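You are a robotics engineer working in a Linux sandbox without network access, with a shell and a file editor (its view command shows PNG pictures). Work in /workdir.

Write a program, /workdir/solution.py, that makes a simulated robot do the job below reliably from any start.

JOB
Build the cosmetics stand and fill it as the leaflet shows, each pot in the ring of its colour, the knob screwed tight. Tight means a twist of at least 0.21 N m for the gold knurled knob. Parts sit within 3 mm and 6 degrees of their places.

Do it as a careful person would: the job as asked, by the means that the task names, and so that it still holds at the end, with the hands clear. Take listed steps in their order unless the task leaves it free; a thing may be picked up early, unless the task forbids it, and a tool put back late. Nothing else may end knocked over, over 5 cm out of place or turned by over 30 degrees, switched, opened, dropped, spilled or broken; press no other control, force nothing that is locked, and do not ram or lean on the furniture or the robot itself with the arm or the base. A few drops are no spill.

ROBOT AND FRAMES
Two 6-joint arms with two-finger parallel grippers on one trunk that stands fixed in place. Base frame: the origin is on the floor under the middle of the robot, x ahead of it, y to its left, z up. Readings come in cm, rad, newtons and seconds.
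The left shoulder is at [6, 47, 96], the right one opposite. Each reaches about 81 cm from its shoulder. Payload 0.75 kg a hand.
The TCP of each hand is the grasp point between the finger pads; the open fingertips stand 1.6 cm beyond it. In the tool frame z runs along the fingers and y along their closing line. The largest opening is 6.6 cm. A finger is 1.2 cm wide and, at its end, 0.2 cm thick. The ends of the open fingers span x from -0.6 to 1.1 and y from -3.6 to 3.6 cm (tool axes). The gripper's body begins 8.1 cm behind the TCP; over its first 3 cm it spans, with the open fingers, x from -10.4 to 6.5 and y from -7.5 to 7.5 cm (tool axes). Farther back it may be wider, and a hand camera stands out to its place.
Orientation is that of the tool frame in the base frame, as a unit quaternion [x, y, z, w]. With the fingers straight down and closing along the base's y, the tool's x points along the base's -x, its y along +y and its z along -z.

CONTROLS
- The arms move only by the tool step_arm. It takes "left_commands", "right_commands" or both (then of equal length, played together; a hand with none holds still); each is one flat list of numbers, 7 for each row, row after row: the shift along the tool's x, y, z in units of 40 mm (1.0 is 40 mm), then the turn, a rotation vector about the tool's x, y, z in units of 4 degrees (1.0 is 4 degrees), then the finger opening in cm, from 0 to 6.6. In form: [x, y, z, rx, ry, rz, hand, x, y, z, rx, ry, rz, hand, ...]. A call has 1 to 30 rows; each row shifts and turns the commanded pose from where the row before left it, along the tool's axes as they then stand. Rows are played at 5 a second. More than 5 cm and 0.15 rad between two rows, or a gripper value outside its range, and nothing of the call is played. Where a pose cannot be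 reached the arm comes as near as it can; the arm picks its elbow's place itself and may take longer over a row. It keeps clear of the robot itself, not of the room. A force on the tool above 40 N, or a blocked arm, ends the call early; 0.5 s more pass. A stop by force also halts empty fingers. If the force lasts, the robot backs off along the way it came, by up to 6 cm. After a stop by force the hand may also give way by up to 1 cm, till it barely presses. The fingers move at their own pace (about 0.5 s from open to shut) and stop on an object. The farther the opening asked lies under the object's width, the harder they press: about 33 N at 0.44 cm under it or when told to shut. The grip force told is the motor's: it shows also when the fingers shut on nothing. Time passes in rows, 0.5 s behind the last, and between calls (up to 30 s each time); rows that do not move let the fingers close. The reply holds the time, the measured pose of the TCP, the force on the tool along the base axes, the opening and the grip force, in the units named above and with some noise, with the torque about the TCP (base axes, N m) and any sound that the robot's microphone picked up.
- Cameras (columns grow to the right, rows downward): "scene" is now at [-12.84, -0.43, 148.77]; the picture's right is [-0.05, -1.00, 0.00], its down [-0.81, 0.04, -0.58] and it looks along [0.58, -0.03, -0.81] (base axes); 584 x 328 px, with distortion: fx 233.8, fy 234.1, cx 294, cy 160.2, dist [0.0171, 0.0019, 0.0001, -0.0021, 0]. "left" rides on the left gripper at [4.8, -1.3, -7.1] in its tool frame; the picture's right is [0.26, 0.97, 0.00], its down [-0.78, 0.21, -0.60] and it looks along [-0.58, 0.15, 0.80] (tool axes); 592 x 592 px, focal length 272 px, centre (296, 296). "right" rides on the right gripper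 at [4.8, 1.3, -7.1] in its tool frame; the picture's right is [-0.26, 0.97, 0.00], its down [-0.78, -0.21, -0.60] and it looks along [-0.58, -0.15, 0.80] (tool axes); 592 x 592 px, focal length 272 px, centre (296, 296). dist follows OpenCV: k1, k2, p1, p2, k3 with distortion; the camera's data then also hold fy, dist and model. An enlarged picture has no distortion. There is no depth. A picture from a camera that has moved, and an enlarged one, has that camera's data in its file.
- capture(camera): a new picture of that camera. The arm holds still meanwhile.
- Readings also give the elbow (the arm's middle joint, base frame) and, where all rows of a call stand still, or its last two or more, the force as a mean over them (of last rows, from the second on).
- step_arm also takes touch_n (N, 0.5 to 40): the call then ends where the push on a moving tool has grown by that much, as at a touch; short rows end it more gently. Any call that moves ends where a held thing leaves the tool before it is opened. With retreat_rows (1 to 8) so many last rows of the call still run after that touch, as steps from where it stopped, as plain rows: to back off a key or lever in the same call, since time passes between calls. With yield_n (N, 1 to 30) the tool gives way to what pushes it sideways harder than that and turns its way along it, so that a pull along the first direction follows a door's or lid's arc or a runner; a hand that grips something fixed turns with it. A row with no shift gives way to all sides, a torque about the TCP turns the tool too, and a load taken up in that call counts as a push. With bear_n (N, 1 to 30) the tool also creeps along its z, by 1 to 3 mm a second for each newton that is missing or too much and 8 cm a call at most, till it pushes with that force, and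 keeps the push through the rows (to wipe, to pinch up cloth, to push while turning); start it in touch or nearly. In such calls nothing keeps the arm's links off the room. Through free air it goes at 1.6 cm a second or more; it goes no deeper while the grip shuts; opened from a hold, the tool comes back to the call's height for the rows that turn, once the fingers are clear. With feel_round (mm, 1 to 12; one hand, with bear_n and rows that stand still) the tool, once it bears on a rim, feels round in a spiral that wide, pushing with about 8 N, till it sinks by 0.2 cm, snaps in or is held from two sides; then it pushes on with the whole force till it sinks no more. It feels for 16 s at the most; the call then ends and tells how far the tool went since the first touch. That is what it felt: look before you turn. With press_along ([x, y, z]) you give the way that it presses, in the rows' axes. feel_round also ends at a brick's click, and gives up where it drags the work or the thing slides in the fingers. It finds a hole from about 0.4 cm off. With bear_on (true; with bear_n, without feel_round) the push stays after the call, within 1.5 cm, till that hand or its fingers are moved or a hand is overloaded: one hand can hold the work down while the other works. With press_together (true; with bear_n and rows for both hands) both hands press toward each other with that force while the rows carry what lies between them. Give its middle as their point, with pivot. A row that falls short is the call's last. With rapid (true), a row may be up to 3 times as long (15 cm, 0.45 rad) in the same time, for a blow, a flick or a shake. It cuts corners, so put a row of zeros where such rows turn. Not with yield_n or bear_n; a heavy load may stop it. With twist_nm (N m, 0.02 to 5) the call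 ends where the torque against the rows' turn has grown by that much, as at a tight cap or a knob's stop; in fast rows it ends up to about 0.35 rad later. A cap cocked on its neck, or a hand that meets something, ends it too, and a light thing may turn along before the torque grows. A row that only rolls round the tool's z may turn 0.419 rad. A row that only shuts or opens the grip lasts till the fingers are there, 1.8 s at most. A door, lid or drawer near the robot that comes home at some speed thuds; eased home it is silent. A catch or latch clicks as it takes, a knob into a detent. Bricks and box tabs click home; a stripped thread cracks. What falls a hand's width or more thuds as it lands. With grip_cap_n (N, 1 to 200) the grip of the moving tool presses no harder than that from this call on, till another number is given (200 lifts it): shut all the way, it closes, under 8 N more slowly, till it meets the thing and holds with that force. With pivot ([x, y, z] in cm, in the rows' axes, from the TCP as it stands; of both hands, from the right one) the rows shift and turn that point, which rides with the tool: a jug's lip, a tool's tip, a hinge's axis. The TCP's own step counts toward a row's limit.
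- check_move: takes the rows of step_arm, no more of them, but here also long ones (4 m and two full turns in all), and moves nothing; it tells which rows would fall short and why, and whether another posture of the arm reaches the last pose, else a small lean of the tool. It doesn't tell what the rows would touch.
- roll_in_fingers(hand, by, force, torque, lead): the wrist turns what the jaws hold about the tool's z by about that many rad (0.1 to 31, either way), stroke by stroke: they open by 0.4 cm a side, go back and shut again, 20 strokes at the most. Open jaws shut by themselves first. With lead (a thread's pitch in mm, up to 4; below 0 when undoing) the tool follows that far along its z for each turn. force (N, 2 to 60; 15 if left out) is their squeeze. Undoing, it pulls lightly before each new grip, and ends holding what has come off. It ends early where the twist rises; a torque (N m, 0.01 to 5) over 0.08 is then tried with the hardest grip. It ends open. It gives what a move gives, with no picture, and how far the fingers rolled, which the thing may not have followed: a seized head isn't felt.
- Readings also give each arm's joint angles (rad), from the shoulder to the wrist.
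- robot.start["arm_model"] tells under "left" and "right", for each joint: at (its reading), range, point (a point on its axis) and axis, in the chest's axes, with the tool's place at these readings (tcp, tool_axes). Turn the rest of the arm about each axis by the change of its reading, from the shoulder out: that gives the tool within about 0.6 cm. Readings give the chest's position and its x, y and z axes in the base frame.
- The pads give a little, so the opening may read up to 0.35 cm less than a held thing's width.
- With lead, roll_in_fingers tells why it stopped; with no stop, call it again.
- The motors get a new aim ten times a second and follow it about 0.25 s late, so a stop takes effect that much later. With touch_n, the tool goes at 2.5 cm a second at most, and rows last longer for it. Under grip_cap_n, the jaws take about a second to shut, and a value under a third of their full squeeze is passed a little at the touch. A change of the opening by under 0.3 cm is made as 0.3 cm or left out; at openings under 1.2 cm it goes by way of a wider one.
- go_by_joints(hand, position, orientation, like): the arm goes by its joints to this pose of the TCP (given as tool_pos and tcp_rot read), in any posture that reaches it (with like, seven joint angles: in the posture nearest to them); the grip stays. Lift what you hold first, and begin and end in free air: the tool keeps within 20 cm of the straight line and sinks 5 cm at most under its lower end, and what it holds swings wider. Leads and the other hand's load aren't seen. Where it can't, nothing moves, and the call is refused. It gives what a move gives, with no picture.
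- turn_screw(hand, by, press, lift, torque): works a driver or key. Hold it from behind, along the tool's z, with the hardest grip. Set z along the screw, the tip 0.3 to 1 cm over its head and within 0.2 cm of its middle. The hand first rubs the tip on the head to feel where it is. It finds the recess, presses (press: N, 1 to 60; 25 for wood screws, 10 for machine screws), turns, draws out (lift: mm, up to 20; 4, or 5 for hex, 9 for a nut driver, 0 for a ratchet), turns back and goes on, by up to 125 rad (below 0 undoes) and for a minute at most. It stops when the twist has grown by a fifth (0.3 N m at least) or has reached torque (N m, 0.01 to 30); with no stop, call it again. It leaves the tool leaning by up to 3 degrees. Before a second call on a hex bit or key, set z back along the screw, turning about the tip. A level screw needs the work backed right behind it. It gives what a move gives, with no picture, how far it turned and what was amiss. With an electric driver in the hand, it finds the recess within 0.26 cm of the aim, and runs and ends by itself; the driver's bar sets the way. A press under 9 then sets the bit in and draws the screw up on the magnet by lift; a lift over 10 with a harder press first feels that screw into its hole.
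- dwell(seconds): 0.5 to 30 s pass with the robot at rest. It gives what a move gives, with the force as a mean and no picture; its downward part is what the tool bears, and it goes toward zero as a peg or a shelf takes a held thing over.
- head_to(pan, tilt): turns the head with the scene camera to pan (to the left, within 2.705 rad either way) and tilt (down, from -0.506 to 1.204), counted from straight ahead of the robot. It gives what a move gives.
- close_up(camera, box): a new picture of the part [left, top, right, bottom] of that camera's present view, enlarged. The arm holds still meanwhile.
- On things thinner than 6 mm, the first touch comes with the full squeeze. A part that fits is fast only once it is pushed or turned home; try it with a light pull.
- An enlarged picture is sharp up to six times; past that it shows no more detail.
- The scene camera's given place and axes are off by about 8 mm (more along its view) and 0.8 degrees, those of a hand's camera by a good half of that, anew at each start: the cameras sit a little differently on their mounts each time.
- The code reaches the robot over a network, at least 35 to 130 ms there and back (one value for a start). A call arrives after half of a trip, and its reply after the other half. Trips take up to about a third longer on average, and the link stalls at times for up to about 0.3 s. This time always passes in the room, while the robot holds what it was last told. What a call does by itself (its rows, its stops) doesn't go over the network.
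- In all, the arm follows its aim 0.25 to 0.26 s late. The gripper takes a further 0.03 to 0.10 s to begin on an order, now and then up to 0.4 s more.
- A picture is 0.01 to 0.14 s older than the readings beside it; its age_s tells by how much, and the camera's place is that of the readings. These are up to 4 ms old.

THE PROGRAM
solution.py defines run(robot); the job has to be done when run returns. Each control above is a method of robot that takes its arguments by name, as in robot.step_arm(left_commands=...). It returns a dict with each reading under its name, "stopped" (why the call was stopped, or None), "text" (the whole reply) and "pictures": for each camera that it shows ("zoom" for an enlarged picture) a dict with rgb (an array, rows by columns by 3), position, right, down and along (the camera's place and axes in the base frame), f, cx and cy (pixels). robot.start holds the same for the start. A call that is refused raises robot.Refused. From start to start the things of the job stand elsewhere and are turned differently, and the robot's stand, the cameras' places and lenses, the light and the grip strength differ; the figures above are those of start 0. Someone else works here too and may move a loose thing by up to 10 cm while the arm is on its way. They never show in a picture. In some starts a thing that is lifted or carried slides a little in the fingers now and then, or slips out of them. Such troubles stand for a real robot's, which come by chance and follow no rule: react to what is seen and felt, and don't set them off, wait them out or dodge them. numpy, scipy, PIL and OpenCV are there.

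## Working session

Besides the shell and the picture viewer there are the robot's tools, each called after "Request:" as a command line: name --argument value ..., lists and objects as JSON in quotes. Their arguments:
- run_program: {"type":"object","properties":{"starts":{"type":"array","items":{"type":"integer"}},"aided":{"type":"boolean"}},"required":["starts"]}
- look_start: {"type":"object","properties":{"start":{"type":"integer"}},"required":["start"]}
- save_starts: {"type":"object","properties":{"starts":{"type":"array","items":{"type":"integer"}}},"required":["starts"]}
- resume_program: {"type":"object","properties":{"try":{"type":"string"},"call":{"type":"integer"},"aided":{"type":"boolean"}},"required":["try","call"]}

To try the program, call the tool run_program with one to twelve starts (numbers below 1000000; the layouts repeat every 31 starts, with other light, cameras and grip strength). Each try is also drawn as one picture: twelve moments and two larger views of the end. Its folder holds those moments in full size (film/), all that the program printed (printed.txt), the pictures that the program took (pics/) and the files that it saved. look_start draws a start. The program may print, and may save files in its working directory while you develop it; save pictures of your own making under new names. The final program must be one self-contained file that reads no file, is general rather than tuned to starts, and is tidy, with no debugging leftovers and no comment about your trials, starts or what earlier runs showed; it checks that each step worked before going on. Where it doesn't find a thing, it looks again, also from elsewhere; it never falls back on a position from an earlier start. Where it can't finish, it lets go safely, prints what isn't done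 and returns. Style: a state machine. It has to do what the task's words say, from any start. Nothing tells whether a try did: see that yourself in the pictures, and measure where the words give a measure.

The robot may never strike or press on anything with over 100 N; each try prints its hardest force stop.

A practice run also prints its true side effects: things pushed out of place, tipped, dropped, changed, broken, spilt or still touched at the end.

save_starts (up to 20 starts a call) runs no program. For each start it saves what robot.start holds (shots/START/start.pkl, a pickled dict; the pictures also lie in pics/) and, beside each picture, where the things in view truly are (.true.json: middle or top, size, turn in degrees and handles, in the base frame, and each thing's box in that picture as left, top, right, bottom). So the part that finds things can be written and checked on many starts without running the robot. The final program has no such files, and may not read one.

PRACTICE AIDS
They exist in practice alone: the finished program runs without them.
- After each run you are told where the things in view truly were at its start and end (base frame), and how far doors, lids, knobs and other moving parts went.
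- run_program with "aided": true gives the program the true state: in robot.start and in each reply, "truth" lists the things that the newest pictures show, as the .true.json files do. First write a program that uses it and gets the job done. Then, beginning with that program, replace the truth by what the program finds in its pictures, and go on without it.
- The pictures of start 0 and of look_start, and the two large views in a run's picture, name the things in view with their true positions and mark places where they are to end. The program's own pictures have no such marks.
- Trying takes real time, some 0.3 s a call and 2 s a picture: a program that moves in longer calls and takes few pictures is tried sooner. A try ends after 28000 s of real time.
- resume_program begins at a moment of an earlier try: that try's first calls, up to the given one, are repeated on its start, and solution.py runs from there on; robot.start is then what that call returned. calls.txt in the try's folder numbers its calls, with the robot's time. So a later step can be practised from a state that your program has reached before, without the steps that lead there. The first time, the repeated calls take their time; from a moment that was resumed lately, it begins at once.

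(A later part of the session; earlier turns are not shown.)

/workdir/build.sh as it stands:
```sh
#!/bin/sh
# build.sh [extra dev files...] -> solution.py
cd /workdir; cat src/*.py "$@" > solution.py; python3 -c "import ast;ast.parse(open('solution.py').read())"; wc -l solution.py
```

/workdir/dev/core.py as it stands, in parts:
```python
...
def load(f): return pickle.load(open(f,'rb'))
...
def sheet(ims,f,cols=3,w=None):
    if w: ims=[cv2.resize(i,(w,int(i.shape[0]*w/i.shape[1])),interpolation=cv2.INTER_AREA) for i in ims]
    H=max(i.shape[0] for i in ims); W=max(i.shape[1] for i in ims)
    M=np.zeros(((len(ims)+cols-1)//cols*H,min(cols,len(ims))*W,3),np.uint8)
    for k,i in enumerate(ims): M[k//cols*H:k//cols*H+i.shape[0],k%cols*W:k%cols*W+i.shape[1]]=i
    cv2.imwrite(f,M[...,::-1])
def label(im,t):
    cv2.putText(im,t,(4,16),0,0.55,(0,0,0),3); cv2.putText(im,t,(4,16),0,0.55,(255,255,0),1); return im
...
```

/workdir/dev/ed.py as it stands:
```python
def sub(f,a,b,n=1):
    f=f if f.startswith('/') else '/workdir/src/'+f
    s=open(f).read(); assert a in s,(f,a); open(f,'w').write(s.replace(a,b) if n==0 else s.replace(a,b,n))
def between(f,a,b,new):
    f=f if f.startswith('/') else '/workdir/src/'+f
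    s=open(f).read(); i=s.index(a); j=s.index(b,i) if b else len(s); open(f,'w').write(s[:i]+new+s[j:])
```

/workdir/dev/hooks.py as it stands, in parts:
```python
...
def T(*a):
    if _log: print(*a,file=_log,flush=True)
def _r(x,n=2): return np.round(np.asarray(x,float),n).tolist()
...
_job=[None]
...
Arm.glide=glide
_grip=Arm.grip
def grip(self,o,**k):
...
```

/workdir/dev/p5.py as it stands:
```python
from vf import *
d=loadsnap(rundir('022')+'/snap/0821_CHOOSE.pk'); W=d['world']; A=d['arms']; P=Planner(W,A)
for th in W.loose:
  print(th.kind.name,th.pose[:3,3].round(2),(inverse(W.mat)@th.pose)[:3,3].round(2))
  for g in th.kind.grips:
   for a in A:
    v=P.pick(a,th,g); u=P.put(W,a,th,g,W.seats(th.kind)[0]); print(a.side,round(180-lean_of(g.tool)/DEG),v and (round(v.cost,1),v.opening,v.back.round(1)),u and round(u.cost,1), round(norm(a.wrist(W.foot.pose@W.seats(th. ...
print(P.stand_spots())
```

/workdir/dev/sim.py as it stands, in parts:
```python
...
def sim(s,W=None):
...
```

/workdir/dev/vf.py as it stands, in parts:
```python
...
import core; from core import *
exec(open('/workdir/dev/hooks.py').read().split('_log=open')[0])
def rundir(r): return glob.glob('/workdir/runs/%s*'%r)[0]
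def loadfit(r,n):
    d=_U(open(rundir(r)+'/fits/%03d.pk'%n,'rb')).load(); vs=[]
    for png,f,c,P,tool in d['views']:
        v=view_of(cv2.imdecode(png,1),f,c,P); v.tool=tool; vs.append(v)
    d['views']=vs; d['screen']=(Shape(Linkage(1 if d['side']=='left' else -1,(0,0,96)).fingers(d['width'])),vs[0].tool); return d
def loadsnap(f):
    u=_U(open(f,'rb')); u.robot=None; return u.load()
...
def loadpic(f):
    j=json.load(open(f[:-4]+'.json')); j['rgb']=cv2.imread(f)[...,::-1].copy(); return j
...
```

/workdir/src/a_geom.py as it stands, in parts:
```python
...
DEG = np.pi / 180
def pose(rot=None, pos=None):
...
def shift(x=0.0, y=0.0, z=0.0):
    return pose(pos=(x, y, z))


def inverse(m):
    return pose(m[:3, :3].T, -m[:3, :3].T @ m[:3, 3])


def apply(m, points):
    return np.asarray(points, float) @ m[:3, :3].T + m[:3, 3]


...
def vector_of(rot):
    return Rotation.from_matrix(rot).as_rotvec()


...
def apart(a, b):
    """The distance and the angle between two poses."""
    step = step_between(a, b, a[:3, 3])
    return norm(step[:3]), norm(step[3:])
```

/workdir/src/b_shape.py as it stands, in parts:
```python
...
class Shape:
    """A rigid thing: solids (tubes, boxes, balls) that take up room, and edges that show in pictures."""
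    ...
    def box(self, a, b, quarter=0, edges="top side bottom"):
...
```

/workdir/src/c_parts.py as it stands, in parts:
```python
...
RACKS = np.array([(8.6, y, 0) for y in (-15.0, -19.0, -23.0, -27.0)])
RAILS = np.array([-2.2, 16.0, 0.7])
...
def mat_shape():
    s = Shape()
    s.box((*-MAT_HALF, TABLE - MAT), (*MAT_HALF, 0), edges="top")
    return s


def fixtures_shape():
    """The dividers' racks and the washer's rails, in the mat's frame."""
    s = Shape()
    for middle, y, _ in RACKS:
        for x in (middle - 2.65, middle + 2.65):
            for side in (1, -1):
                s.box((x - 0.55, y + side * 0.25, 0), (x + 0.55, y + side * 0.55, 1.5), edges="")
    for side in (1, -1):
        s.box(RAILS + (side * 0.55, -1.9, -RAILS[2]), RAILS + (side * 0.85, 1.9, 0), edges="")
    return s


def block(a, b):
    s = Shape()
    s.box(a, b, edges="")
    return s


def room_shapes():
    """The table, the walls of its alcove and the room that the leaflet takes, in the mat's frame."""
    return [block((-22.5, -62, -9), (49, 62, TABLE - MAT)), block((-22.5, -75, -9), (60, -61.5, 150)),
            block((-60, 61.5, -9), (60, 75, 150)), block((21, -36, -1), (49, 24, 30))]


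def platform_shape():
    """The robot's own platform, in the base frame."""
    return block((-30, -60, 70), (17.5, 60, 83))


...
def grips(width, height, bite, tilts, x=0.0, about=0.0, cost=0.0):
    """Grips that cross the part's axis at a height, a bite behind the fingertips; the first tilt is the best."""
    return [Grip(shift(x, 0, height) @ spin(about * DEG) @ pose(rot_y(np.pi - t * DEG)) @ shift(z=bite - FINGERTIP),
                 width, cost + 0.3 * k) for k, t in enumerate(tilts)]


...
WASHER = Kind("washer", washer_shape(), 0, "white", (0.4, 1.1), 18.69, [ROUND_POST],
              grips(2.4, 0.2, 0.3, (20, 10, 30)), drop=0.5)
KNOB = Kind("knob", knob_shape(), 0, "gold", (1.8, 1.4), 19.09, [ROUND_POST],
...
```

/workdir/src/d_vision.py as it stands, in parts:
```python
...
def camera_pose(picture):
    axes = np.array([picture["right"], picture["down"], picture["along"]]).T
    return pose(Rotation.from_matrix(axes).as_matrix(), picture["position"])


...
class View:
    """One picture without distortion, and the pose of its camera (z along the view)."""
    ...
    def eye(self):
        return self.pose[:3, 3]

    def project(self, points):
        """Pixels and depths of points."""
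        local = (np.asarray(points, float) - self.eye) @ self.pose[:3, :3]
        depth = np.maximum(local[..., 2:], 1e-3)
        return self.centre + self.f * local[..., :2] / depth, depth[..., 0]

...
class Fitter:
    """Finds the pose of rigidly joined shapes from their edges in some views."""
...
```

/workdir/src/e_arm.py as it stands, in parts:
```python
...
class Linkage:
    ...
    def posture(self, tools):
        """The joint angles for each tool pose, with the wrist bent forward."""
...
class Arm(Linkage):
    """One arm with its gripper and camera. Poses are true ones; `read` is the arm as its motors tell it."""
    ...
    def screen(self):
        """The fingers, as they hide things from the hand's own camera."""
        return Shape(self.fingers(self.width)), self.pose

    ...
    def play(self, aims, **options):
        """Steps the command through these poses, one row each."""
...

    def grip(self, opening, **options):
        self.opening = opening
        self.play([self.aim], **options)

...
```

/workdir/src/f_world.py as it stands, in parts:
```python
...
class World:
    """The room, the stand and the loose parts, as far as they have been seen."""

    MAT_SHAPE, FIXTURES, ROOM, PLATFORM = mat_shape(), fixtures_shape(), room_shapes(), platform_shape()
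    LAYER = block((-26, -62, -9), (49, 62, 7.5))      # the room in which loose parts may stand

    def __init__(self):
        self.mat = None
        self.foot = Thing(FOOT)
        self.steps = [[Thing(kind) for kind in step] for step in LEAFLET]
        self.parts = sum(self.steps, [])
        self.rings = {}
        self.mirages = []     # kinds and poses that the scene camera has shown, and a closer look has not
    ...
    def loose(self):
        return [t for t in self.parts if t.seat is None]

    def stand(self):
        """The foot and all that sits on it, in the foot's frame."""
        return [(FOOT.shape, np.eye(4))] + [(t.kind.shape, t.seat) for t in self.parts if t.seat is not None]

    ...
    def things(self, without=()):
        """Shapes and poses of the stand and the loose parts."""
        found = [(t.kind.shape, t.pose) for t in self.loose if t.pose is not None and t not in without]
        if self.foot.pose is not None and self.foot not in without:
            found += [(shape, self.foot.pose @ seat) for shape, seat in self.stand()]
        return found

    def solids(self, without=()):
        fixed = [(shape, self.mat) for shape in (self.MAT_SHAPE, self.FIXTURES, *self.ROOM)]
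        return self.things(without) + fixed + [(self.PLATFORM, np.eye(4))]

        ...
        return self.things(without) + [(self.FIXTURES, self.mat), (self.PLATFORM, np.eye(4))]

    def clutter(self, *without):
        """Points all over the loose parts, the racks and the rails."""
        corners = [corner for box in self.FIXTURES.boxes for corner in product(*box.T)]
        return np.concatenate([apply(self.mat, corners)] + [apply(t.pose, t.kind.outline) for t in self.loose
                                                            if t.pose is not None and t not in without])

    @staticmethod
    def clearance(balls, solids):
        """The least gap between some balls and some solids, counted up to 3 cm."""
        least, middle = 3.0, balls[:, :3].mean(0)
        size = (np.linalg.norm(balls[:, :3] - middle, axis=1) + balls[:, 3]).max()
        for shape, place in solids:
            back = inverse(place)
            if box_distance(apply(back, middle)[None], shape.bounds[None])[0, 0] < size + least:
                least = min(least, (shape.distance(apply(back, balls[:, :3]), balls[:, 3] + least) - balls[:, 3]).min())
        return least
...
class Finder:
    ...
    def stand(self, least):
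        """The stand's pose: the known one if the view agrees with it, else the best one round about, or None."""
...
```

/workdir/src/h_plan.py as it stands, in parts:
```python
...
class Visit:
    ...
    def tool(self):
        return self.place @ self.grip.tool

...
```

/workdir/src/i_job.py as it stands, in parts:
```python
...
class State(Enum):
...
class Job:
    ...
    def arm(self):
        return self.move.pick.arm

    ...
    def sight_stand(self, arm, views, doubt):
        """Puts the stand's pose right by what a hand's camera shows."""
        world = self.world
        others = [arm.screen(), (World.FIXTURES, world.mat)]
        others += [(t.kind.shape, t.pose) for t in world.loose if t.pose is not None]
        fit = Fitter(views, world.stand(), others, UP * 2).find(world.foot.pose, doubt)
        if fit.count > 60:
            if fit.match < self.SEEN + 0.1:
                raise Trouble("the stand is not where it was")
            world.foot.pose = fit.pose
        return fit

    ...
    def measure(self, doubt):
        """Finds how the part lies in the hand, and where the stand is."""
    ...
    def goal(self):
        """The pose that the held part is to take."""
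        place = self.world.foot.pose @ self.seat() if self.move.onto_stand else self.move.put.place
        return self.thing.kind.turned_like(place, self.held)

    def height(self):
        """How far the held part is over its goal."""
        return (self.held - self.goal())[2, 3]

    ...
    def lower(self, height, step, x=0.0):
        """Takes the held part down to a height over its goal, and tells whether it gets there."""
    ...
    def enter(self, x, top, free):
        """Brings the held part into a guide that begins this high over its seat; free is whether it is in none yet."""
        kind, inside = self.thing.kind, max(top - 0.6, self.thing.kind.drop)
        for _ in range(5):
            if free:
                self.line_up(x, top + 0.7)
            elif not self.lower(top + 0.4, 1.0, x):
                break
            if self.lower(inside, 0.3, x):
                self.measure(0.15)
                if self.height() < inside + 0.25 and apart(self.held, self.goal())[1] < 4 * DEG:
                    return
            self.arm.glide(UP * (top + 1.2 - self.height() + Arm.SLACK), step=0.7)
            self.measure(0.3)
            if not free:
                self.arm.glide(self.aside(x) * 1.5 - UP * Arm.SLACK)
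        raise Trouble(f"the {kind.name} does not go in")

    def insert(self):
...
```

```bash
cd /workdir/dev && cat > p7.py <<'E'
from vf import *
d=loadsnap(rundir('022')+'/snap/0821_CHOOSE.pk'); W=d['world']; A=d['arms'][0]
import itertools
ims=[]; c=[]
for f in glob.glob('/workdir/runs/0*_start0/pics/*_left.png'):
    j=json.load(open(f[:-4]+'.json')); P=camera_pose(j); l=apply(inverse(P),W.loose[0].pose[:3,3])
    if l[2]>0 and np.abs(l[:2]/l[2]).max()<.85: c.append((l[2],f))
for z,f in sorted(c)[:6]:
    v=View(loadpic(f)); tool=v.pose@inverse(A.mount); v.pose=A.tool(A.read.posture(tool)+A.offsets)@A.mount_error@A.mount
    u=v.project(W.loose[0].pose[:3,3])[0]; r=int(272*3.5/z); M=np.float32([[200/r,0,200-u[0]*200/r],[0,200/r,200-u[1]*200/r]])
    ims.append(label(cv2.warpAffine(v.rgb,M,(400,400),flags=cv2.INTER_CUBIC),'%.0f'%z))
sheet(ims,'/workdir/v/a.png',3)
E
python p7.py
```

```text
(no output)
```

View /workdir/v/a.png

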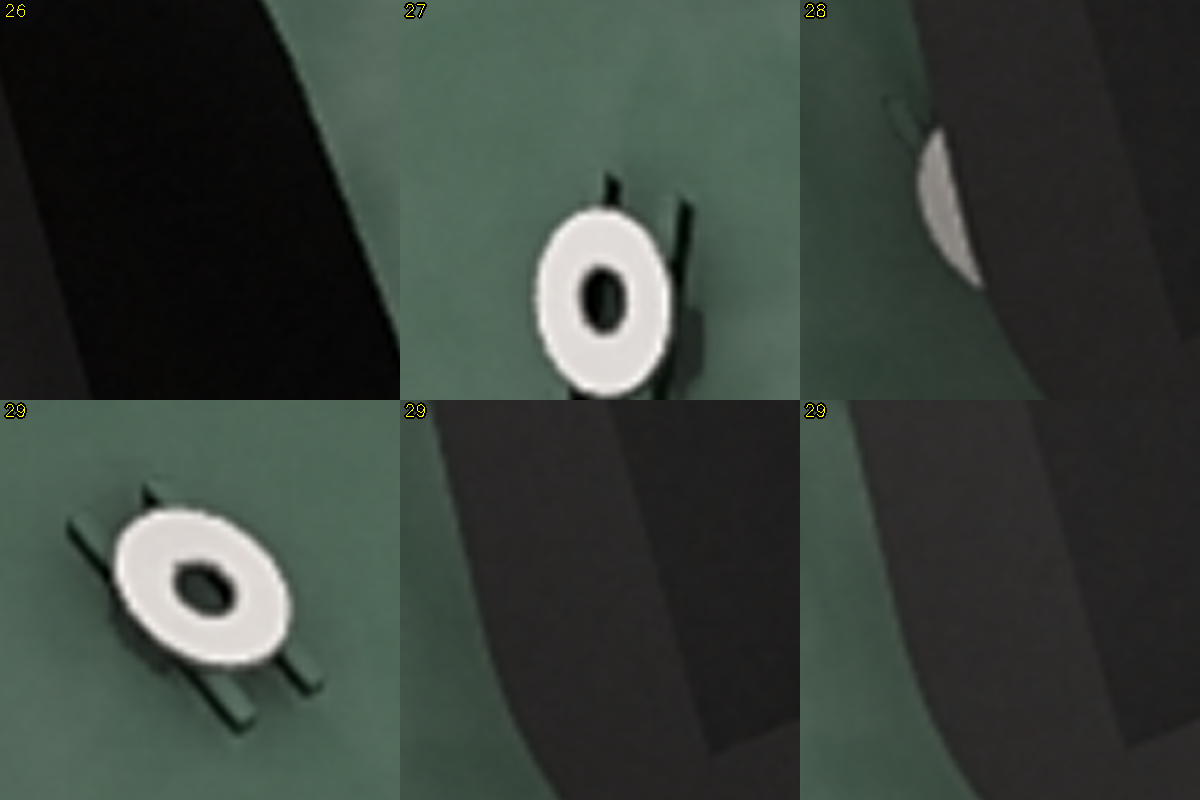

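```bash
cd /workdir/dev && python - <<'E'
from ed import *
between('c_parts.py','def fixtures_shape','def block','''def racks_shape():
    """The dividers' racks, in the mat's frame."""
    s = Shape()
    for middle, y, _ in RACKS:
        for x in (middle - 2.65, middle + 2.65):
            for side in (1, -1):
                s.box((x - 0.55, y + side * 0.25, 0), (x + 0.55, y + side * 0.55, 1.5), edges="")
    return s


def rails_shape():
    """The rails that bear the washer, in its frame."""
    s = Shape()
    for side in (1, -1):
        s.box((side * 0.55, -1.9, -RAILS[2]), (side * 0.85, 1.9, 0), edges="")
    return s


''')
sub('f_world.py','''    MAT_SHAPE, FIXTURES, ROOM, PLATFORM = mat_shape(), fixtures_shape(), room_shapes(), platform_shape()
''','''    MAT_SHAPE, RACKS_SHAPE, RAILS_SHAPE = mat_shape(), racks_shape(), rails_shape()
    ROOM, PLATFORM = room_shapes(), platform_shape()
''')
between('f_world.py','    def solids(self','    @staticmethod\n    def clearance','''    def fixtures(self):
        """The racks and the rails; these lie squarely under the washer while it is on them."""
        rails = self.mat @ shift(*RAILS)
        for thing in self.loose:
            if thing.kind is WASHER and thing.pose is not None and apart(rails, thing.pose)[0] < 0.8:
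                rails = pose(rails[:3, :3], thing.pose[:3, 3])
        return [(self.RACKS_SHAPE, self.mat), (self.RAILS_SHAPE, rails)]

    def screens(self, without=()):
        """What may hide a thing in a picture."""
        return self.things(without) + self.fixtures() + [(self.PLATFORM, np.eye(4))]

    def solids(self, without=()):
        return self.screens(without) + [(shape, self.mat) for shape in (self.MAT_SHAPE, *self.ROOM)]

    def clutter(self, *without):
        """Points all over the loose parts, the racks and the rails."""
        corners = [apply(place, list(product(*box.T))) for shape, place in self.fixtures() for box in shape.boxes]
        return np.concatenate(corners + [apply(t.pose, t.kind.outline) for t in self.loose
                                         if t.pose is not None and t not in without])

''')
between('i_job.py','        others = [arm.screen(), (World.FIXTURES','        fit = Fitter(views, world.stand()','''        others = world.screens([world.foot]) + [arm.screen()]
''')
sub('c_parts.py','grips(2.4, 0.2, 0.3, (20, 10, 30)), drop=0.5)','grips(2.4, 0.2, 0.3, (20, 10, 30, 40)), drop=0.8)')
E
cat > simfrom.py <<'E'
import vf
from sim import *
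d=vf.loadsnap(glob.glob(vf.rundir(sys.argv[1])+'/snap/'+sys.argv[2]+'*')[0]); W=d['world']; vars(W).setdefault('mirages',[])
import core
for k in ('World','Planner','Arm','Trouble'): assert getattr(vf,k) is getattr(core,k)
sim(0,W)
E
python p5.py | head -10; python simfrom.py 022 0821_CHOOSE
```

```text
washer [49.56 16.51 75.7 ] [-1.95 15.97  0.7 ]
left 20 (np.float64(2.2), 4.0, array([-0. ,  2.4,  6.6])) None 72.7
right 20 None 1.5 62.5
left 10 (np.float64(2.0), 4.0, array([-0. ,  1.2,  6.9])) None 69.6
right 10 None None 63.4
left 30 (np.float64(2.4), 4.0, array([-0. ,  3.5,  6.1])) 1.5 75.5
right 30 None 1.2 61.6
left 40 (np.float64(2.8), 4.0, array([-0.1,  4.5,  5.4])) 1.4 77.8
right 40 None 1.4 60.8
knob [38.05 10.19 75.  ] [-13.53   9.79   0.  ]
0 2s(route 0) 4 was:l30/4.5 HAULr(46,-21 +0) ASIDE-kno:r30/2.3 kno:r0/0.3
```

```bash
cd /workdir/dev && cat > opt.py <<'E'
OPT=dict(resume='/workdir/runs/022_start0/snap/0821_CHOOSE.pk',stop=lambda j,s: s is State.SCREW or j.setbacks>4)
E
cd ..; ./build.sh dev/hooks.py
```

```text
2377 solution.py
```

Request:
resume_program --try "022_start0" --call 821

```text
start 0: the program ran to its end; ended at 1320 s after 150 calls; force stops 0; side effects: tiers washer is still touched; picture: runs/023_start0/film.png
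truly, at the start (base frame, cm): cream stand foot middle [53.0, 0.8, 85.3], turned -90.0 degrees; grooved cream column middle [33.5, -10.9, 77.5], turned -56.0 degrees; small green pot middle [42.1, -43.9, 76.1], turned -174.0 degrees; pink divider middle [60.0, -14.2, 78.0], turned 0.0 degrees; red lipstick middle [34.4, -23.0, 77.6], turned -51.0 degrees; small blue pot middle [39.8, -32.1, 77.1], turned -166.0 degrees; pink divider middle [60.0, -18.2, 78.0], turned 0.0 degrees; red lipstick middle [53.4, -21.6, 78.6], turned 158.0 degrees; small yellow pot middle [37.0, 1.3, 77.1], turned 24.0 degrees; pink divider middle [60.0, -22.2, 78.0], turned 0.0 degrees; red lipstick middle [62.3, -41.4, 77.6], turned 100.0 degrees; small purple pot middle [50.0, -28.5, 77.1], turned -101.0 degrees; pink divider middle [60.0, -26.2, 78.0], turned 0.0 degrees; red lipstick middle [42.0, -21.3, 78.6], turned -35.0 degrees; cream lipstick tray middle [64.0, 33.4, 76.3], turned 35.0 degrees; gold spacer middle [53.3, -11.7, 78.3], turned -80.0 degrees
truly, at the end (base frame, cm): cream stand foot middle [44.7, -1.5, 85.3], turned 35.0 degrees; grooved cream column middle [44.7, -1.5, 79.5], turned -149.0 degrees; small green pot middle [45.7, 4.2, 78.1], turned -61.0 degrees; pink divider middle [41.6, 3.1, 79.0], turned -54.0 degrees; red lipstick middle [45.6, 3.4, 87.1], turned 56.0 degrees; small blue pot middle [39.1, -0.5, 78.1], turned -101.0 degrees; pink divider middle [40.2, -4.5, 79.0], turned 36.0 degrees; red lipstick middle [49.7, -2.3, 87.1], turned -47.0 degrees; small yellow pot middle [43.7, -7.0, 78.1], turned 163.0 degrees; pink divider middle [47.7, -5.9, 79.0], turned 126.0 degrees; red lipstick middle [39.8, -0.6, 87.1], turned -180.0 degrees; red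 lipstick middle [43.9, -6.4, 87.1], turned 135.0 degrees; cream lipstick tray middle [44.7, -1.5, 84.3], turned 35.0 degrees; pink top dish middle [44.7, -1.4, 93.0], turned -149.0 degrees; white knob washer middle [23.6, 38.9, 107.9], turned -1.0 degrees; gold knurled knob middle [37.9, 10.6, 76.3], turned 162.0 degrees
insert: the washer does not go in
insert: the washer does not go in
replan: there is no place for the washer
replan: there is no place for the washer
replan: there is no place for the washer
not done: 1 x washer, 1 x knob
```

```bash
cd /workdir; cut -c1-165 runs/023_start0/trace.txt
```

```text
resumed /workdir/runs/022_start0/snap/0821_CHOOSE.pk time 1143.6
CHOOSE c821 t1144 real59 
PICK c821 t1144 real60 washer l30 cost 4.5 from [49.6, 16.5, 75.7] lean 0
   fit001 washer m0.85 n256 moved [0.05, 0.09, 0.08] [-0.1, 0.0, 0.0] doubt mm [0.07, 0.46, 0.47]
   settle True rounds 2 miss [0.11, -0.06, 0.16] [-0.2, -0.1, 0.0]
   glide c826 [0.08, -1.51, -2.41] got [-0.0, -1.5, -2.21] F [-9.0, 4.0, 4.0] w 3.97 
   glide c827 [0.08, -0.27, -0.63] got [0.05, -0.15, -0.72] F [-9.0, 5.0, 4.0] w 3.97 
   grip 0.0 -> 2.17 32.9 tool moved [0.12, -0.1, 0.03]
   glide c829 [0.0, 0.0, 5.0] got [-0.28, -0.01, 3.53] F [0.0, -0.0, -8.0] w 2.17 rel goal [-17.76, 4.84, -14.46] [-1.3, 0.1, -0.0]
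CARRY c829 t1158 real76 
INSERT c830 t1161 real81 
   fit002 washer m0.82 n326 moved [-0.07, 0.05, -0.02] [0.4, -0.4, -0.0] doubt mm [0.25, 0.21, 0.21]
   fit003 foot m0.84 n1121 moved [0.01, -0.02, -0.03] [-0.2, -0.2, 0.3] doubt mm [0.21, 0.21, 0.09]
   settle True rounds 3 miss [-0.01, -0.04, -0.04] [0.4, -0.2, 0.2]
   fit004 washer m0.84 n326 moved [-0.0, -0.0, 0.0] [-0.0, 0.0, -0.0] doubt mm [0.23, 0.2, 0.19]
   fit005 foot m0.81 n1033 moved [0.04, -0.01, 0.0] [-0.0, -0.0, 0.1] doubt mm [0.23, 0.21, 0.06]
   glide c838 [0.0, 0.0, -1.24] got [0.05, 0.03, -0.58] F [2.0, -3.0, 12.0] w 2.17 rel goal [0.06, 0.0, 1.92] [0.4, -0.7, 0.0]
   glide c839 [0.0, 0.0, 2.19] got [-0.15, 0.12, 0.94] F [-9.0, 10.0, -2.0] w 2.17 rel goal [-0.15, -0.06, 2.85] [0.2, 0.4, -0.0]
   fit006 washer m0.82 n327 moved [-0.0, 0.0, -0.0] [0.1, 0.1, 0.0] doubt mm [0.25, 0.21, 0.21]
   fit007 foot m0.79 n1093 moved [0.01, -0.04, 0.02] [0.0, -0.0, -0.1] doubt mm [0.22, 0.2, 0.07]
   settle True rounds 2 miss [0.05, -0.01, 0.06] [0.4, -0.2, 0.1]
   fit008 washer m0.85 n326 moved [0.0, -0.0, 0.0] [-0.0, -0.0, -0.0] doubt mm [0.23, 0.2, 0.19]
   fit009 foot m0.80 n1040 moved [-0.01, 0.02, -0.01] [-0.0, -0.0, 0.1] doubt mm [0.21, 0.2, 0.06]
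   settle True rounds 4 miss [0.04, -0.04, 0.1] [0.3, -0.2, 0.1]
   fit010 washer m0.85 n326 moved [0.0, -0.0, -0.0] [0.0, -0.0, 0.0] doubt mm [0.23, 0.2, 0.18]
   fit011 foot m0.81 n1046 moved [-0.01, -0.0, -0.01] [0.0, 0.0, -0.0] doubt mm [0.21, 0.2, 0.06]
   glide c852 [0.0, 0.0, -1.4] got [0.02, 0.04, -0.72] F [2.0, -4.0, 12.0] w 2.17 rel goal [0.12, 0.03, 1.94] [0.4, -0.8, -0.0]
   glide c853 [0.0, 0.0, 2.17] got [-0.16, 0.14, 0.7] F [-9.0, 11.0, -3.0] w 2.17 rel goal [-0.12, -0.03, 2.62] [0.1, 0.5, -0.0]
   fit012 washer m0.84 n324 moved [0.0, -0.0, -0.0] [0.0, 0.0, -0.0] doubt mm [0.25, 0.21, 0.21]
   fit013 foot m0.81 n1057 moved [0.03, -0.0, 0.01] [0.0, -0.0, 0.0] doubt mm [0.22, 0.2, 0.07]
   settle True rounds 2 miss [0.01, 0.01, 0.1] [0.3, -0.0, 0.1]
   fit014 washer m0.85 n326 moved [-0.0, 0.0, 0.0] [0.0, 0.0, 0.0] doubt mm [0.23, 0.2, 0.19]
   fit015 foot m0.81 n1049 moved [-0.02, -0.02, -0.01] [-0.0, 0.0, 0.0] doubt mm [0.21, 0.2, 0.06]
   settle True rounds 1 miss [-0.04, 0.05, -0.01] [0.3, 0.0, 0.1]
   fit016 washer m0.83 n326 moved [-0.0, 0.0, 0.0] [0.0, -0.0, -0.0] doubt mm [0.23, 0.2, 0.19]
   fit017 foot m0.82 n1035 moved [0.03, 0.01, -0.01] [0.0, -0.0, 0.0] doubt mm [0.22, 0.21, 0.06]
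   glide c863 [0.0, 0.0, -1.3] got [-0.04, 0.06, -0.71] F [3.0, -4.0, 12.0] w 2.17 rel goal [-0.02, 0.04, 1.85] [0.3, -0.5, -0.0]
   glide c864 [0.0, 0.0, -0.59] got [0.02, -0.05, -0.03] F [-0.0, -0.0, 14.0] w 2.17 rel goal [0.04, 0.02, 1.84] [0.2, -1.1, 0.0]
   glide c865 [0.0, 0.0, 2.27] got [-0.18, 0.17, 0.47] F [-7.0, 9.0, -4.0] w 2.17 rel goal [-0.23, -0.03, 2.29] [0.1, 0.6, -0.0]
   fit018 washer m0.81 n327 moved [-0.0, 0.0, 0.0] [0.1, 0.1, -0.0] doubt mm [0.25, 0.21, 0.21]
   fit019 foot m0.81 n1093 moved [0.04, -0.07, 0.01] [-0.0, -0.0, -0.0] doubt mm [0.25, 0.2, 0.07]
   settle True rounds 3 miss [-0.01, 0.03, 0.18] [0.1, -0.2, 0.0]
   fit020 washer m0.84 n327 moved [0.0, -0.0, -0.0] [0.0, -0.0, 0.0] doubt mm [0.23, 0.2, 0.19]
   fit021 foot m0.80 n1058 moved [0.01, -0.0, 0.01] [-0.0, 0.0, 0.1] doubt mm [0.21, 0.2, 0.06]
   glide c873 [0.0, 0.0, -1.46] got [0.02, 0.01, -0.82] F [3.0, -5.0, 10.0] w 2.17 rel goal [0.1, 0.04, 1.91] [0.1, -0.7, 0.0]
   glide c874 [0.0, 0.0, -0.65] got [-0.0, -0.03, -0.02] F [0.0, -1.0, 16.0] w 2.17 rel goal [0.13, 0.02, 1.9] [0.1, -1.3, -0.0]
   glide c875 [0.0, 0.0, 2.21] got [-0.19, 0.17, 0.14] F [-9.0, 10.0, -4.0] w 2.17 rel goal [-0.15, -0.04, 2.02] [-0.0, 0.6, 0.0]
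   fit022 washer m0.83 n326 moved [-0.0, 0.0, 0.0] [0.0, 0.1, 0.0] doubt mm [0.26, 0.22, 0.21]
   fit023 foot m0.81 n1081 moved [0.04, -0.09, 0.03] [0.0, -0.0, 0.0] doubt mm [0.25, 0.2, 0.06]
   settle True rounds 3 miss [-0.04, 0.01, 0.08] [0.3, -0.4, 0.1]
   fit024 washer m0.85 n326 moved [0.0, -0.0, -0.0] [0.0, -0.0, 0.0] doubt mm [0.24, 0.2, 0.18]
   fit025 foot m0.81 n1049 moved [-0.01, 0.02, -0.04] [0.0, 0.0, 0.1] doubt mm [0.21, 0.2, 0.06]
   glide c883 [0.0, 0.0, -1.41] got [0.01, 0.01, -0.78] F [-1.0, 2.0, 9.0] w 2.17 rel goal [0.03, 0.01, 1.9] [0.3, -0.8, 0.0]
   glide c884 [0.0, 0.0, -0.64] got [0.05, -0.08, -0.05] F [2.0, -3.0, 13.0] w 2.17 rel goal [0.15, -0.0, 1.86] [0.4, -1.7, 0.0]
   glide c885 [0.0, 0.0, 2.25] got [-0.16, 0.21, 0.3] F [-7.0, 10.0, -3.0] w 2.17 rel goal [-0.15, -0.01, 2.14] [0.2, 0.2, -0.0]
   fit026 washer m0.82 n325 moved [-0.0, 0.0, -0.0] [0.1, 0.1, 0.0] doubt mm [0.25, 0.21, 0.2]
   fit027 foot m0.81 n1086 moved [0.09, -0.11, 0.02] [0.0, 0.0, 0.5] doubt mm [0.24, 0.2, 0.06]
  TROUBLE the washer does not go in
RECOVER c887 t1231 real247 
   glide c890 [0.04, -0.0, 2.96] got [0.08, -0.15, 2.71] F [-8.0, 9.0, -5.0] w 2.17 rel goal [-0.14, -0.07, 4.94] [0.3, 0.4, -0.0]
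SURVEY c890 t1237 real254 
REPLAN c897 t1240 real264 
CARRY c897 t1240 real264 
INSERT c898 t1245 real270 
   fit028 washer m0.82 n325 moved [-0.0, 0.01, 0.0] [0.0, 0.0, -0.0] doubt mm [0.26, 0.21, 0.2]
   fit029 foot m0.84 n1132 moved [0.01, 0.0, -0.02] [-0.0, -0.1, -0.3] doubt mm [0.21, 0.19, 0.09]
   settle True rounds 3 miss [-0.04, -0.05, 0.1] [0.0, -0.2, -0.5]
   fit030 washer m0.85 n325 moved [0.0, -0.0, -0.0] [-0.0, 0.0, -0.0] doubt mm [0.24, 0.2, 0.19]
   fit031 foot m0.81 n1048 moved [-0.01, -0.01, -0.0] [0.0, 0.0, 0.2] doubt mm [0.22, 0.2, 0.07]
   glide c906 [0.0, 0.0, -1.4] got [0.08, -0.05, -0.74] F [3.0, -4.0, 12.0] w 2.17 rel goal [0.13, -0.02, 1.93] [0.1, -0.8, -0.0]
   glide c907 [0.0, 0.0, 2.18] got [-0.15, 0.16, 0.95] F [-9.0, 11.0, -3.0] w 2.17 rel goal [-0.1, -0.04, 2.86] [-0.0, 0.2, 0.0]
   fit032 washer m0.84 n325 moved [0.0, -0.0, -0.0] [0.0, 0.0, -0.0] doubt mm [0.25, 0.21, 0.2]
   fit033 foot m0.81 n1079 moved [0.03, -0.02, -0.01] [-0.0, -0.0, 0.0] doubt mm [0.22, 0.19, 0.07]
   settle True rounds 2 miss [-0.03, -0.01, -0.1] [0.1, -0.2, -0.0]
   fit034 washer m0.83 n325 moved [-0.0, 0.0, 0.0] [0.0, 0.0, -0.0] doubt mm [0.24, 0.2, 0.19]
   fit035 foot m0.81 n1032 moved [-0.01, 0.01, 0.02] [0.0, 0.0, -0.0] doubt mm [0.23, 0.21, 0.06]
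   glide c914 [0.0, 0.0, -1.21] got [0.02, 0.05, -0.58] F [4.0, -4.0, 10.0] w 2.17 rel goal [0.04, 0.04, 1.89] [0.1, -0.7, -0.0]
   glide c915 [0.0, 0.0, 2.22] got [-0.1, 0.06, 1.04] F [-9.0, 11.0, -4.0] w 2.17 rel goal [-0.09, -0.01, 2.91] [-0.1, 0.3, -0.0]
   fit036 washer m0.85 n325 moved [-0.0, 0.0, 0.0] [0.0, 0.0, -0.0] doubt mm [0.26, 0.21, 0.2]
   fit037 foot m0.81 n1082 moved [0.02, -0.02, -0.03] [0.0, 0.0, 0.1] doubt mm [0.22, 0.2, 0.07]
   settle True rounds 2 miss [-0.02, -0.0, -0.02] [0.1, -0.2, 0.0]
   fit038 washer m0.85 n325 moved [0.0, -0.0, -0.0] [-0.0, -0.0, 0.0] doubt mm [0.24, 0.19, 0.19]
   fit039 foot m0.82 n1039 moved [-0.0, -0.02, 0.04] [-0.0, -0.0, -0.0] doubt mm [0.22, 0.2, 0.06]
   glide c922 [0.0, 0.0, -1.29] got [0.0, 0.03, -0.68] F [4.0, -4.0, 11.0] w 2.17 rel goal [0.06, 0.03, 1.88] [0.1, -0.7, 0.0]
   glide c923 [0.0, 0.0, -0.62] got [0.03, -0.06, 0.0] F [0.0, -1.0, 14.0] w 2.17 rel goal [0.14, 0.01, 1.89] [0.0, -1.3, -0.0]
   glide c924 [0.0, 0.0, 2.22] got [-0.16, 0.22, 0.37] F [-8.0, 10.0, -3.0] w 2.17 rel goal [-0.17, 0.02, 2.24] [-0.2, 0.4, -0.0]
   fit040 washer m0.82 n325 moved [-0.0, 0.0, 0.0] [0.1, 0.1, -0.0] doubt mm [0.26, 0.21, 0.21]
   fit041 foot m0.82 n1074 moved [0.03, -0.06, -0.03] [0.0, 0.0, 0.2] doubt mm [0.26, 0.21, 0.06]
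   settle True rounds 3 miss [-0.01, -0.01, -0.19] [0.0, -0.2, 0.0]
   fit042 washer m0.83 n325 moved [0.0, -0.0, -0.0] [-0.0, 0.0, 0.0] doubt mm [0.24, 0.2, 0.19]
   fit043 foot m0.81 n1028 moved [0.01, -0.0, 0.02] [-0.0, -0.0, -0.0] doubt mm [0.24, 0.21, 0.06]
   glide c932 [0.0, 0.0, -1.12] got [0.02, -0.02, -0.47] F [2.0, -3.0, 10.0] w 2.17 rel goal [0.09, 0.0, 1.92] [0.1, -0.6, 0.0]
   glide c933 [0.0, 0.0, 2.19] got [-0.14, 0.15, 0.83] F [-8.0, 9.0, -4.0] w 2.17 rel goal [-0.14, -0.02, 2.74] [-0.0, 0.6, 0.0]
   fit044 washer m0.84 n325 moved [0.0, -0.0, -0.0] [0.1, 0.0, -0.0] doubt mm [0.26, 0.21, 0.2]
   fit045 foot m0.82 n1053 moved [0.0, -0.03, -0.03] [-0.0, 0.0, -0.0] doubt mm [0.23, 0.2, 0.07]
   settle True rounds 3 miss [-0.01, -0.0, 0.24] [0.4, -0.2, 0.1]
   fit046 washer m0.84 n325 moved [-0.0, 0.0, 0.0] [0.0, 0.0, 0.0] doubt mm [0.24, 0.19, 0.18]
   fit047 foot m0.80 n1055 moved [0.01, -0.01, 0.01] [0.0, -0.0, 0.0] doubt mm [0.21, 0.2, 0.07]
   glide c941 [-0.03, 0.04, -1.53] got [0.07, 0.04, -0.9] F [1.0, -2.0, 11.0] w 2.17 rel goal [0.08, 0.09, 1.89] [0.2, -0.5, 0.0]
   glide c942 [0.0, 0.0, -0.63] got [-0.01, -0.02, -0.02] F [1.0, -4.0, 14.0] w 2.17 rel goal [0.11, 0.06, 1.89] [0.2, -1.3, 0.0]
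   glide c943 [0.0, 0.0, 2.22] got [-0.2, 0.13, 0.23] F [-9.0, 11.0, -4.0] w 2.17 rel goal [-0.16, -0.02, 2.09] [0.1, 0.6, 0.0]
   fit048 washer m0.84 n325 moved [0.0, -0.0, -0.0] [0.0, 0.0, -0.0] doubt mm [0.26, 0.21, 0.21]
   fit049 foot m0.81 n1089 moved [0.02, -0.08, 0.0] [-0.0, 0.0, 0.2] doubt mm [0.25, 0.21, 0.06]
  TROUBLE the washer does not go in
RECOVER c945 t1303 real400 
   glide c948 [0.01, 0.06, 2.99] got [0.01, -0.01, 2.45] F [-5.0, 7.0, -5.0] w 2.17 rel goal [-0.22, 0.01, 4.57] [0.1, 1.2, 0.0]
SURVEY c948 t1308 real406 
REPLAN c955 t1312 real415 
  TROUBLE there is no place for the washer
RECOVER c955 t1312 real415 
SURVEY c957 t1316 real419 
REPLAN c963 t1316 real423 
  TROUBLE there is no place for the washer
RECOVER c963 t1316 real423 
SURVEY c965 t1320 real427 
REPLAN c971 t1320 real430 
  TROUBLE there is no place for the washer
RECOVER c971 t1320 real430 
END c971 t1320 real430
```

```bash
cd /workdir/dev && python vf.py 023 1 4 22 23 z g0.9; python - <<'E'
import sys; sys.path.insert(0,'/workdir/dev')
from vf import *
d=loadfit('023',4); a=d['views'][0].tool; print((inverse(a)@d['pose'])[:3,3], inverse(WASHER.grips[2].tool)[:3,3], (inverse(a)@d['views'][0].pose)[:3,3])
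E
```

```text
[ 0.04313637 -0.02599465  1.43096065] [0.1        0.         1.47320508] [ 4.33559284 -1.56582012 -7.23029036]
```

View /workdir/v/a.png

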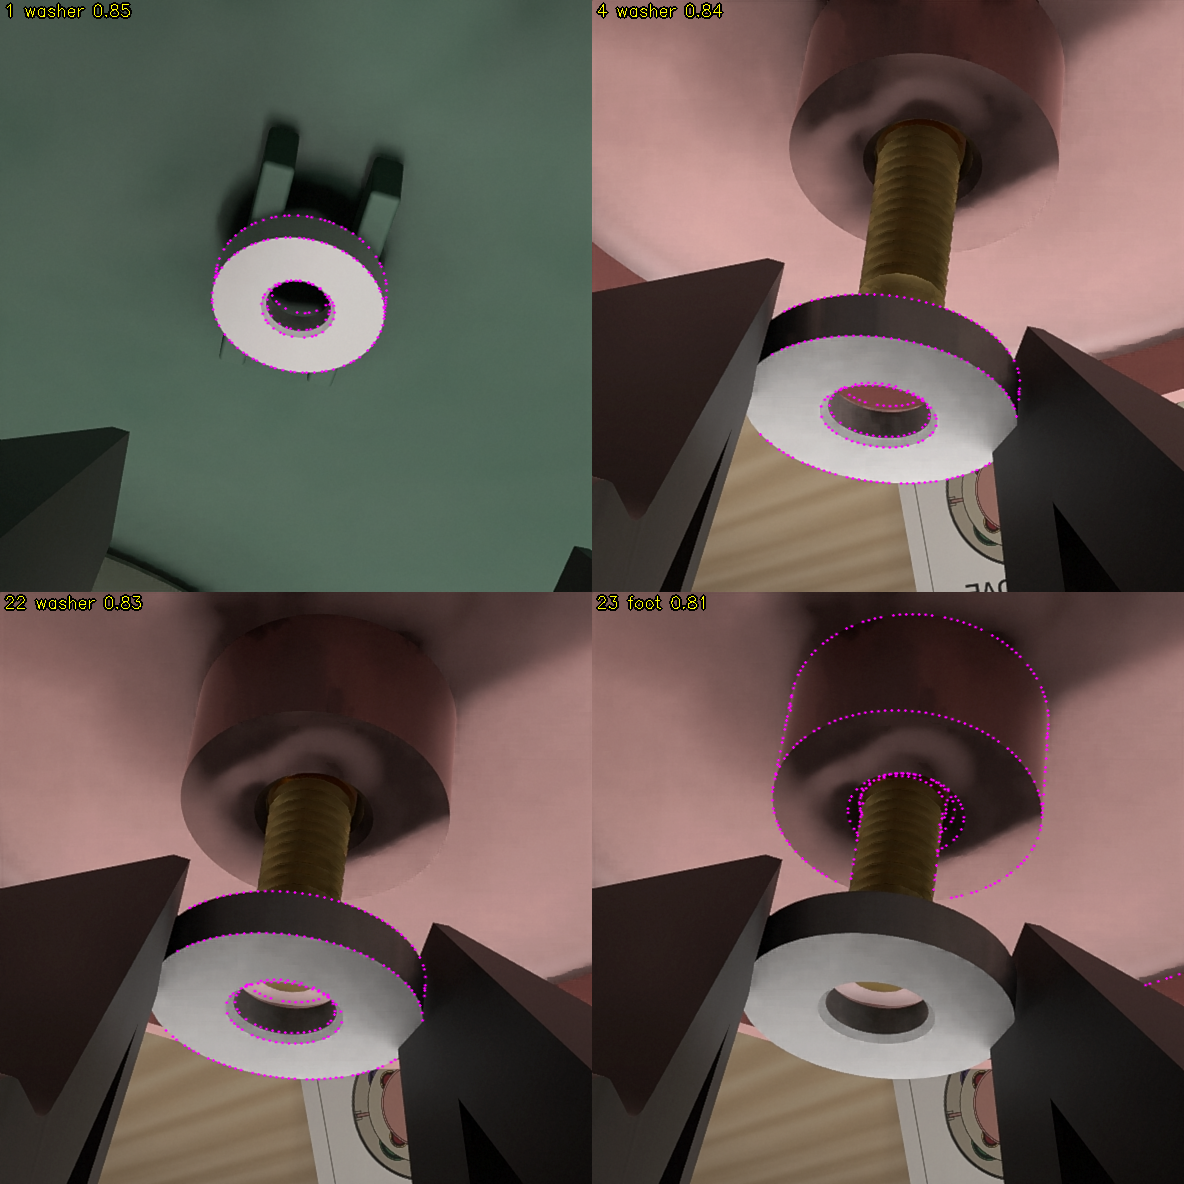

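```bash
cd /workdir/dev && python - <<'E'
from ed import *
sub('e_arm.py','''    def grip(self, opening, **options):''','''    def feel(self, width, force):
        """Presses what the hand holds down, and feels round for a hole in a spiral of this width in mm."""
        before = self.read_pose
        self.play([self.aim] * 2, bear_n=force, feel_round=width, press_along=(-self.pose[2, :3]).round(3).tolist())
        self.aim = shift(*(self.read_pose - before)[:3, 3]) @ self.aim

    def grip(self, opening, **options):''')
sub('i_job.py','''            if self.lower(inside, 0.3, x):
                self.measure(0.15)''','''            if not self.lower(inside, 0.3, x):
                with suppress(Trouble):
                    self.arm.feel(3, 6)
            if self.height() < top - 0.15 and self.lower(inside, 0.3, x):
                self.measure(0.15)''')
sub('/workdir/dev/hooks.py','_grip=Arm.grip','''_feel=Arm.feel
def feel(self,*a):
    try: _feel(self,*a)
    finally:
        j=_job[0]; d=inverse(j.goal())@j.held; t=self.robot.last['text']
        T('   feel c%d t%.0f'%(self.robot.n,self.robot.last['time']),'rel goal %s %s'%(_r(d[:3,3]),_r(vector_of(d[:3,:3])/DEG,1)),'F',_r(self.robot.last[self.side+'_wrist_force'],0),t.split('time:')[0].replace(chr(10),' ')[:400],'|',t.split(chr(10))[-1][:300])
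Arm.feel=feel
_grip=Arm.grip''')
E
cat > opt.py <<'E'
OPT=dict(resume='/workdir/runs/023_start0/snap/0830_INSERT.pk',stop=lambda j,s: s is State.SCREW or s is State.RECOVER)
E
cd ..; ./build.sh dev/hooks.py
```

```text
2393 solution.py
```

Request:
resume_program --try "023_start0" --call 830

```text
start 0: the program ran to its end; ended at 1201 s after 30 calls; force stops 0; side effects: tiers washer is still touched; picture: runs/024_start0/film.png
truly, at the start (base frame, cm): cream stand foot middle [53.0, 0.8, 85.3], turned -90.0 degrees; grooved cream column middle [33.5, -10.9, 77.5], turned -56.0 degrees; small green pot middle [42.1, -43.9, 76.1], turned -174.0 degrees; pink divider middle [60.0, -14.2, 78.0], turned 0.0 degrees; red lipstick middle [34.4, -23.0, 77.6], turned -51.0 degrees; small blue pot middle [39.8, -32.1, 77.1], turned -166.0 degrees; pink divider middle [60.0, -18.2, 78.0], turned 0.0 degrees; red lipstick middle [53.4, -21.6, 78.6], turned 158.0 degrees; small yellow pot middle [37.0, 1.3, 77.1], turned 24.0 degrees; pink divider middle [60.0, -22.2, 78.0], turned 0.0 degrees; red lipstick middle [62.3, -41.4, 77.6], turned 100.0 degrees; small purple pot middle [50.0, -28.5, 77.1], turned -101.0 degrees; pink divider middle [60.0, -26.2, 78.0], turned 0.0 degrees; red lipstick middle [42.0, -21.3, 78.6], turned -35.0 degrees; cream lipstick tray middle [64.0, 33.4, 76.3], turned 35.0 degrees; gold spacer middle [53.3, -11.7, 78.3], turned -80.0 degrees
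truly, at the end (base frame, cm): cream stand foot middle [44.2, -0.8, 85.3], turned 34.0 degrees; pink divider middle [41.2, 3.8, 79.0], turned -55.0 degrees; red lipstick middle [45.1, 4.1, 87.1], turned 55.0 degrees; small blue pot middle [38.6, 0.3, 78.1], turned -102.0 degrees; pink divider middle [39.6, -3.7, 79.0], turned 35.0 degrees; small yellow pot middle [43.1, -6.3, 78.1], turned 162.0 degrees; pink divider middle [47.1, -5.3, 79.0], turned 125.0 degrees; red lipstick middle [39.3, 0.2, 87.1], turned 179.0 degrees; pink divider middle [48.6, 2.1, 79.0], turned -146.0 degrees; red lipstick middle [43.2, -5.7, 87.1], turned 134.0 degrees; cream lipstick tray middle [44.2, -0.8, 84.3], turned 34.0 degrees; pink top dish middle [44.2, -0.8, 93.0], turned -150.0 degrees; white knob washer middle [44.2, -0.7, 94.0], turned -60.0 degrees; gold knurled knob middle [37.9, 10.6, 76.3], turned 162.0 degrees; green parts board middle [51.5, 0.8, 75.2], turned -90.0 degrees; small yellow t-shirt middle [54.1, 0.7, 70.3], its own corners (two of the hem, then the upper outer ends) [[31.0, 17.4, 70.3], [31.0, -15.9, 70.3], [65.6, -24.5, 70.4], [65.6, 26.0, 70.4]], the middle of its top edge [74.4, 0.7, 70.3], 100% lying open
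haul: the foot is not well in the hand
not done: 1 x knob
```

```bash
cd /workdir; cut -c1-500 runs/024_start0/trace.txt | grep -v "fit.* washer"
```

```text
resumed /workdir/runs/023_start0/snap/0830_INSERT.pk time 1160.8
INSERT c830 t1161 real18 
   fit002 foot m0.83 n1104 moved [0.02, -0.02, -0.06] [-0.1, -0.1, 0.2] doubt mm [0.22, 0.21, 0.1]
   settle True rounds 3 miss [-0.03, 0.05, 0.1] [0.4, 0.0, -0.4]
   fit004 foot m0.82 n1046 moved [-0.0, -0.02, 0.04] [-0.1, -0.1, 0.2] doubt mm [0.2, 0.2, 0.07]
   glide c838 [0.0, 0.0, -1.38] got [0.11, -0.06, -0.71] F [4.0, -7.0, 10.0] w 2.17 rel goal [0.21, 0.1, 1.94] [0.3, -0.7, -0.0]
   feel c839 t1177 rel goal [-0.44, -0.05, 0.33] [0.1, -1.2, 0.0] F [-4.0, 6.0, -1.0]  | stopped in row 2 (left hand): it sank and bears again, or is held from two sides; the commanded pose is now the measured one
   fit006 foot m0.75 n1117 moved [-0.19, 0.2, 0.06] [0.3, 0.0, -0.9] doubt mm [0.17, 0.14, 0.06]
RELEASE c841 t1177 real66 
   grip 4.0 -> 4.0 0.0 tool moved [-0.06, 0.1, 0.0]
   glide c843 [-2.03, 2.8, 6.79] got [-2.03, 2.26, 6.08] F [10.0, -13.0, 1.0] w 4.0 
   fit007 foot m0.85 n1352 moved [-0.02, -0.06, -0.07] [-0.2, 0.0, 0.4] doubt mm [0.22, 0.2, 0.11]
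SURVEY c845 t1182 real77 
CHOOSE c852 t1186 real81 
HAUL c852 t1186 real82 HAUL r20 to (44,-18) +0
   fit010 foot m0.82 n896 moved [-0.08, 0.02, -0.05] [-0.5, 0.1, -0.1] doubt mm [0.24, 0.23, 0.29]
   settle True rounds 3 miss [-0.05, -0.06, -0.1] [-0.0, -0.0, 0.1]
   glide c858 [0.58, 0.83, -2.93] got [0.6, 0.8, -2.87] F [0.0, 1.0, 4.0] w 2.42 
   glide c859 [0.09, 0.17, -0.53] got [0.07, 0.08, -0.87] F [-7.0, -8.0, -0.0] w 2.42 
   grip 0.0 -> 2.17 33.1 tool moved [0.01, 0.06, -0.01]
  TROUBLE the foot is not well in the hand
RECOVER c860 t1201 real91 
END c860 t1201 real91
```

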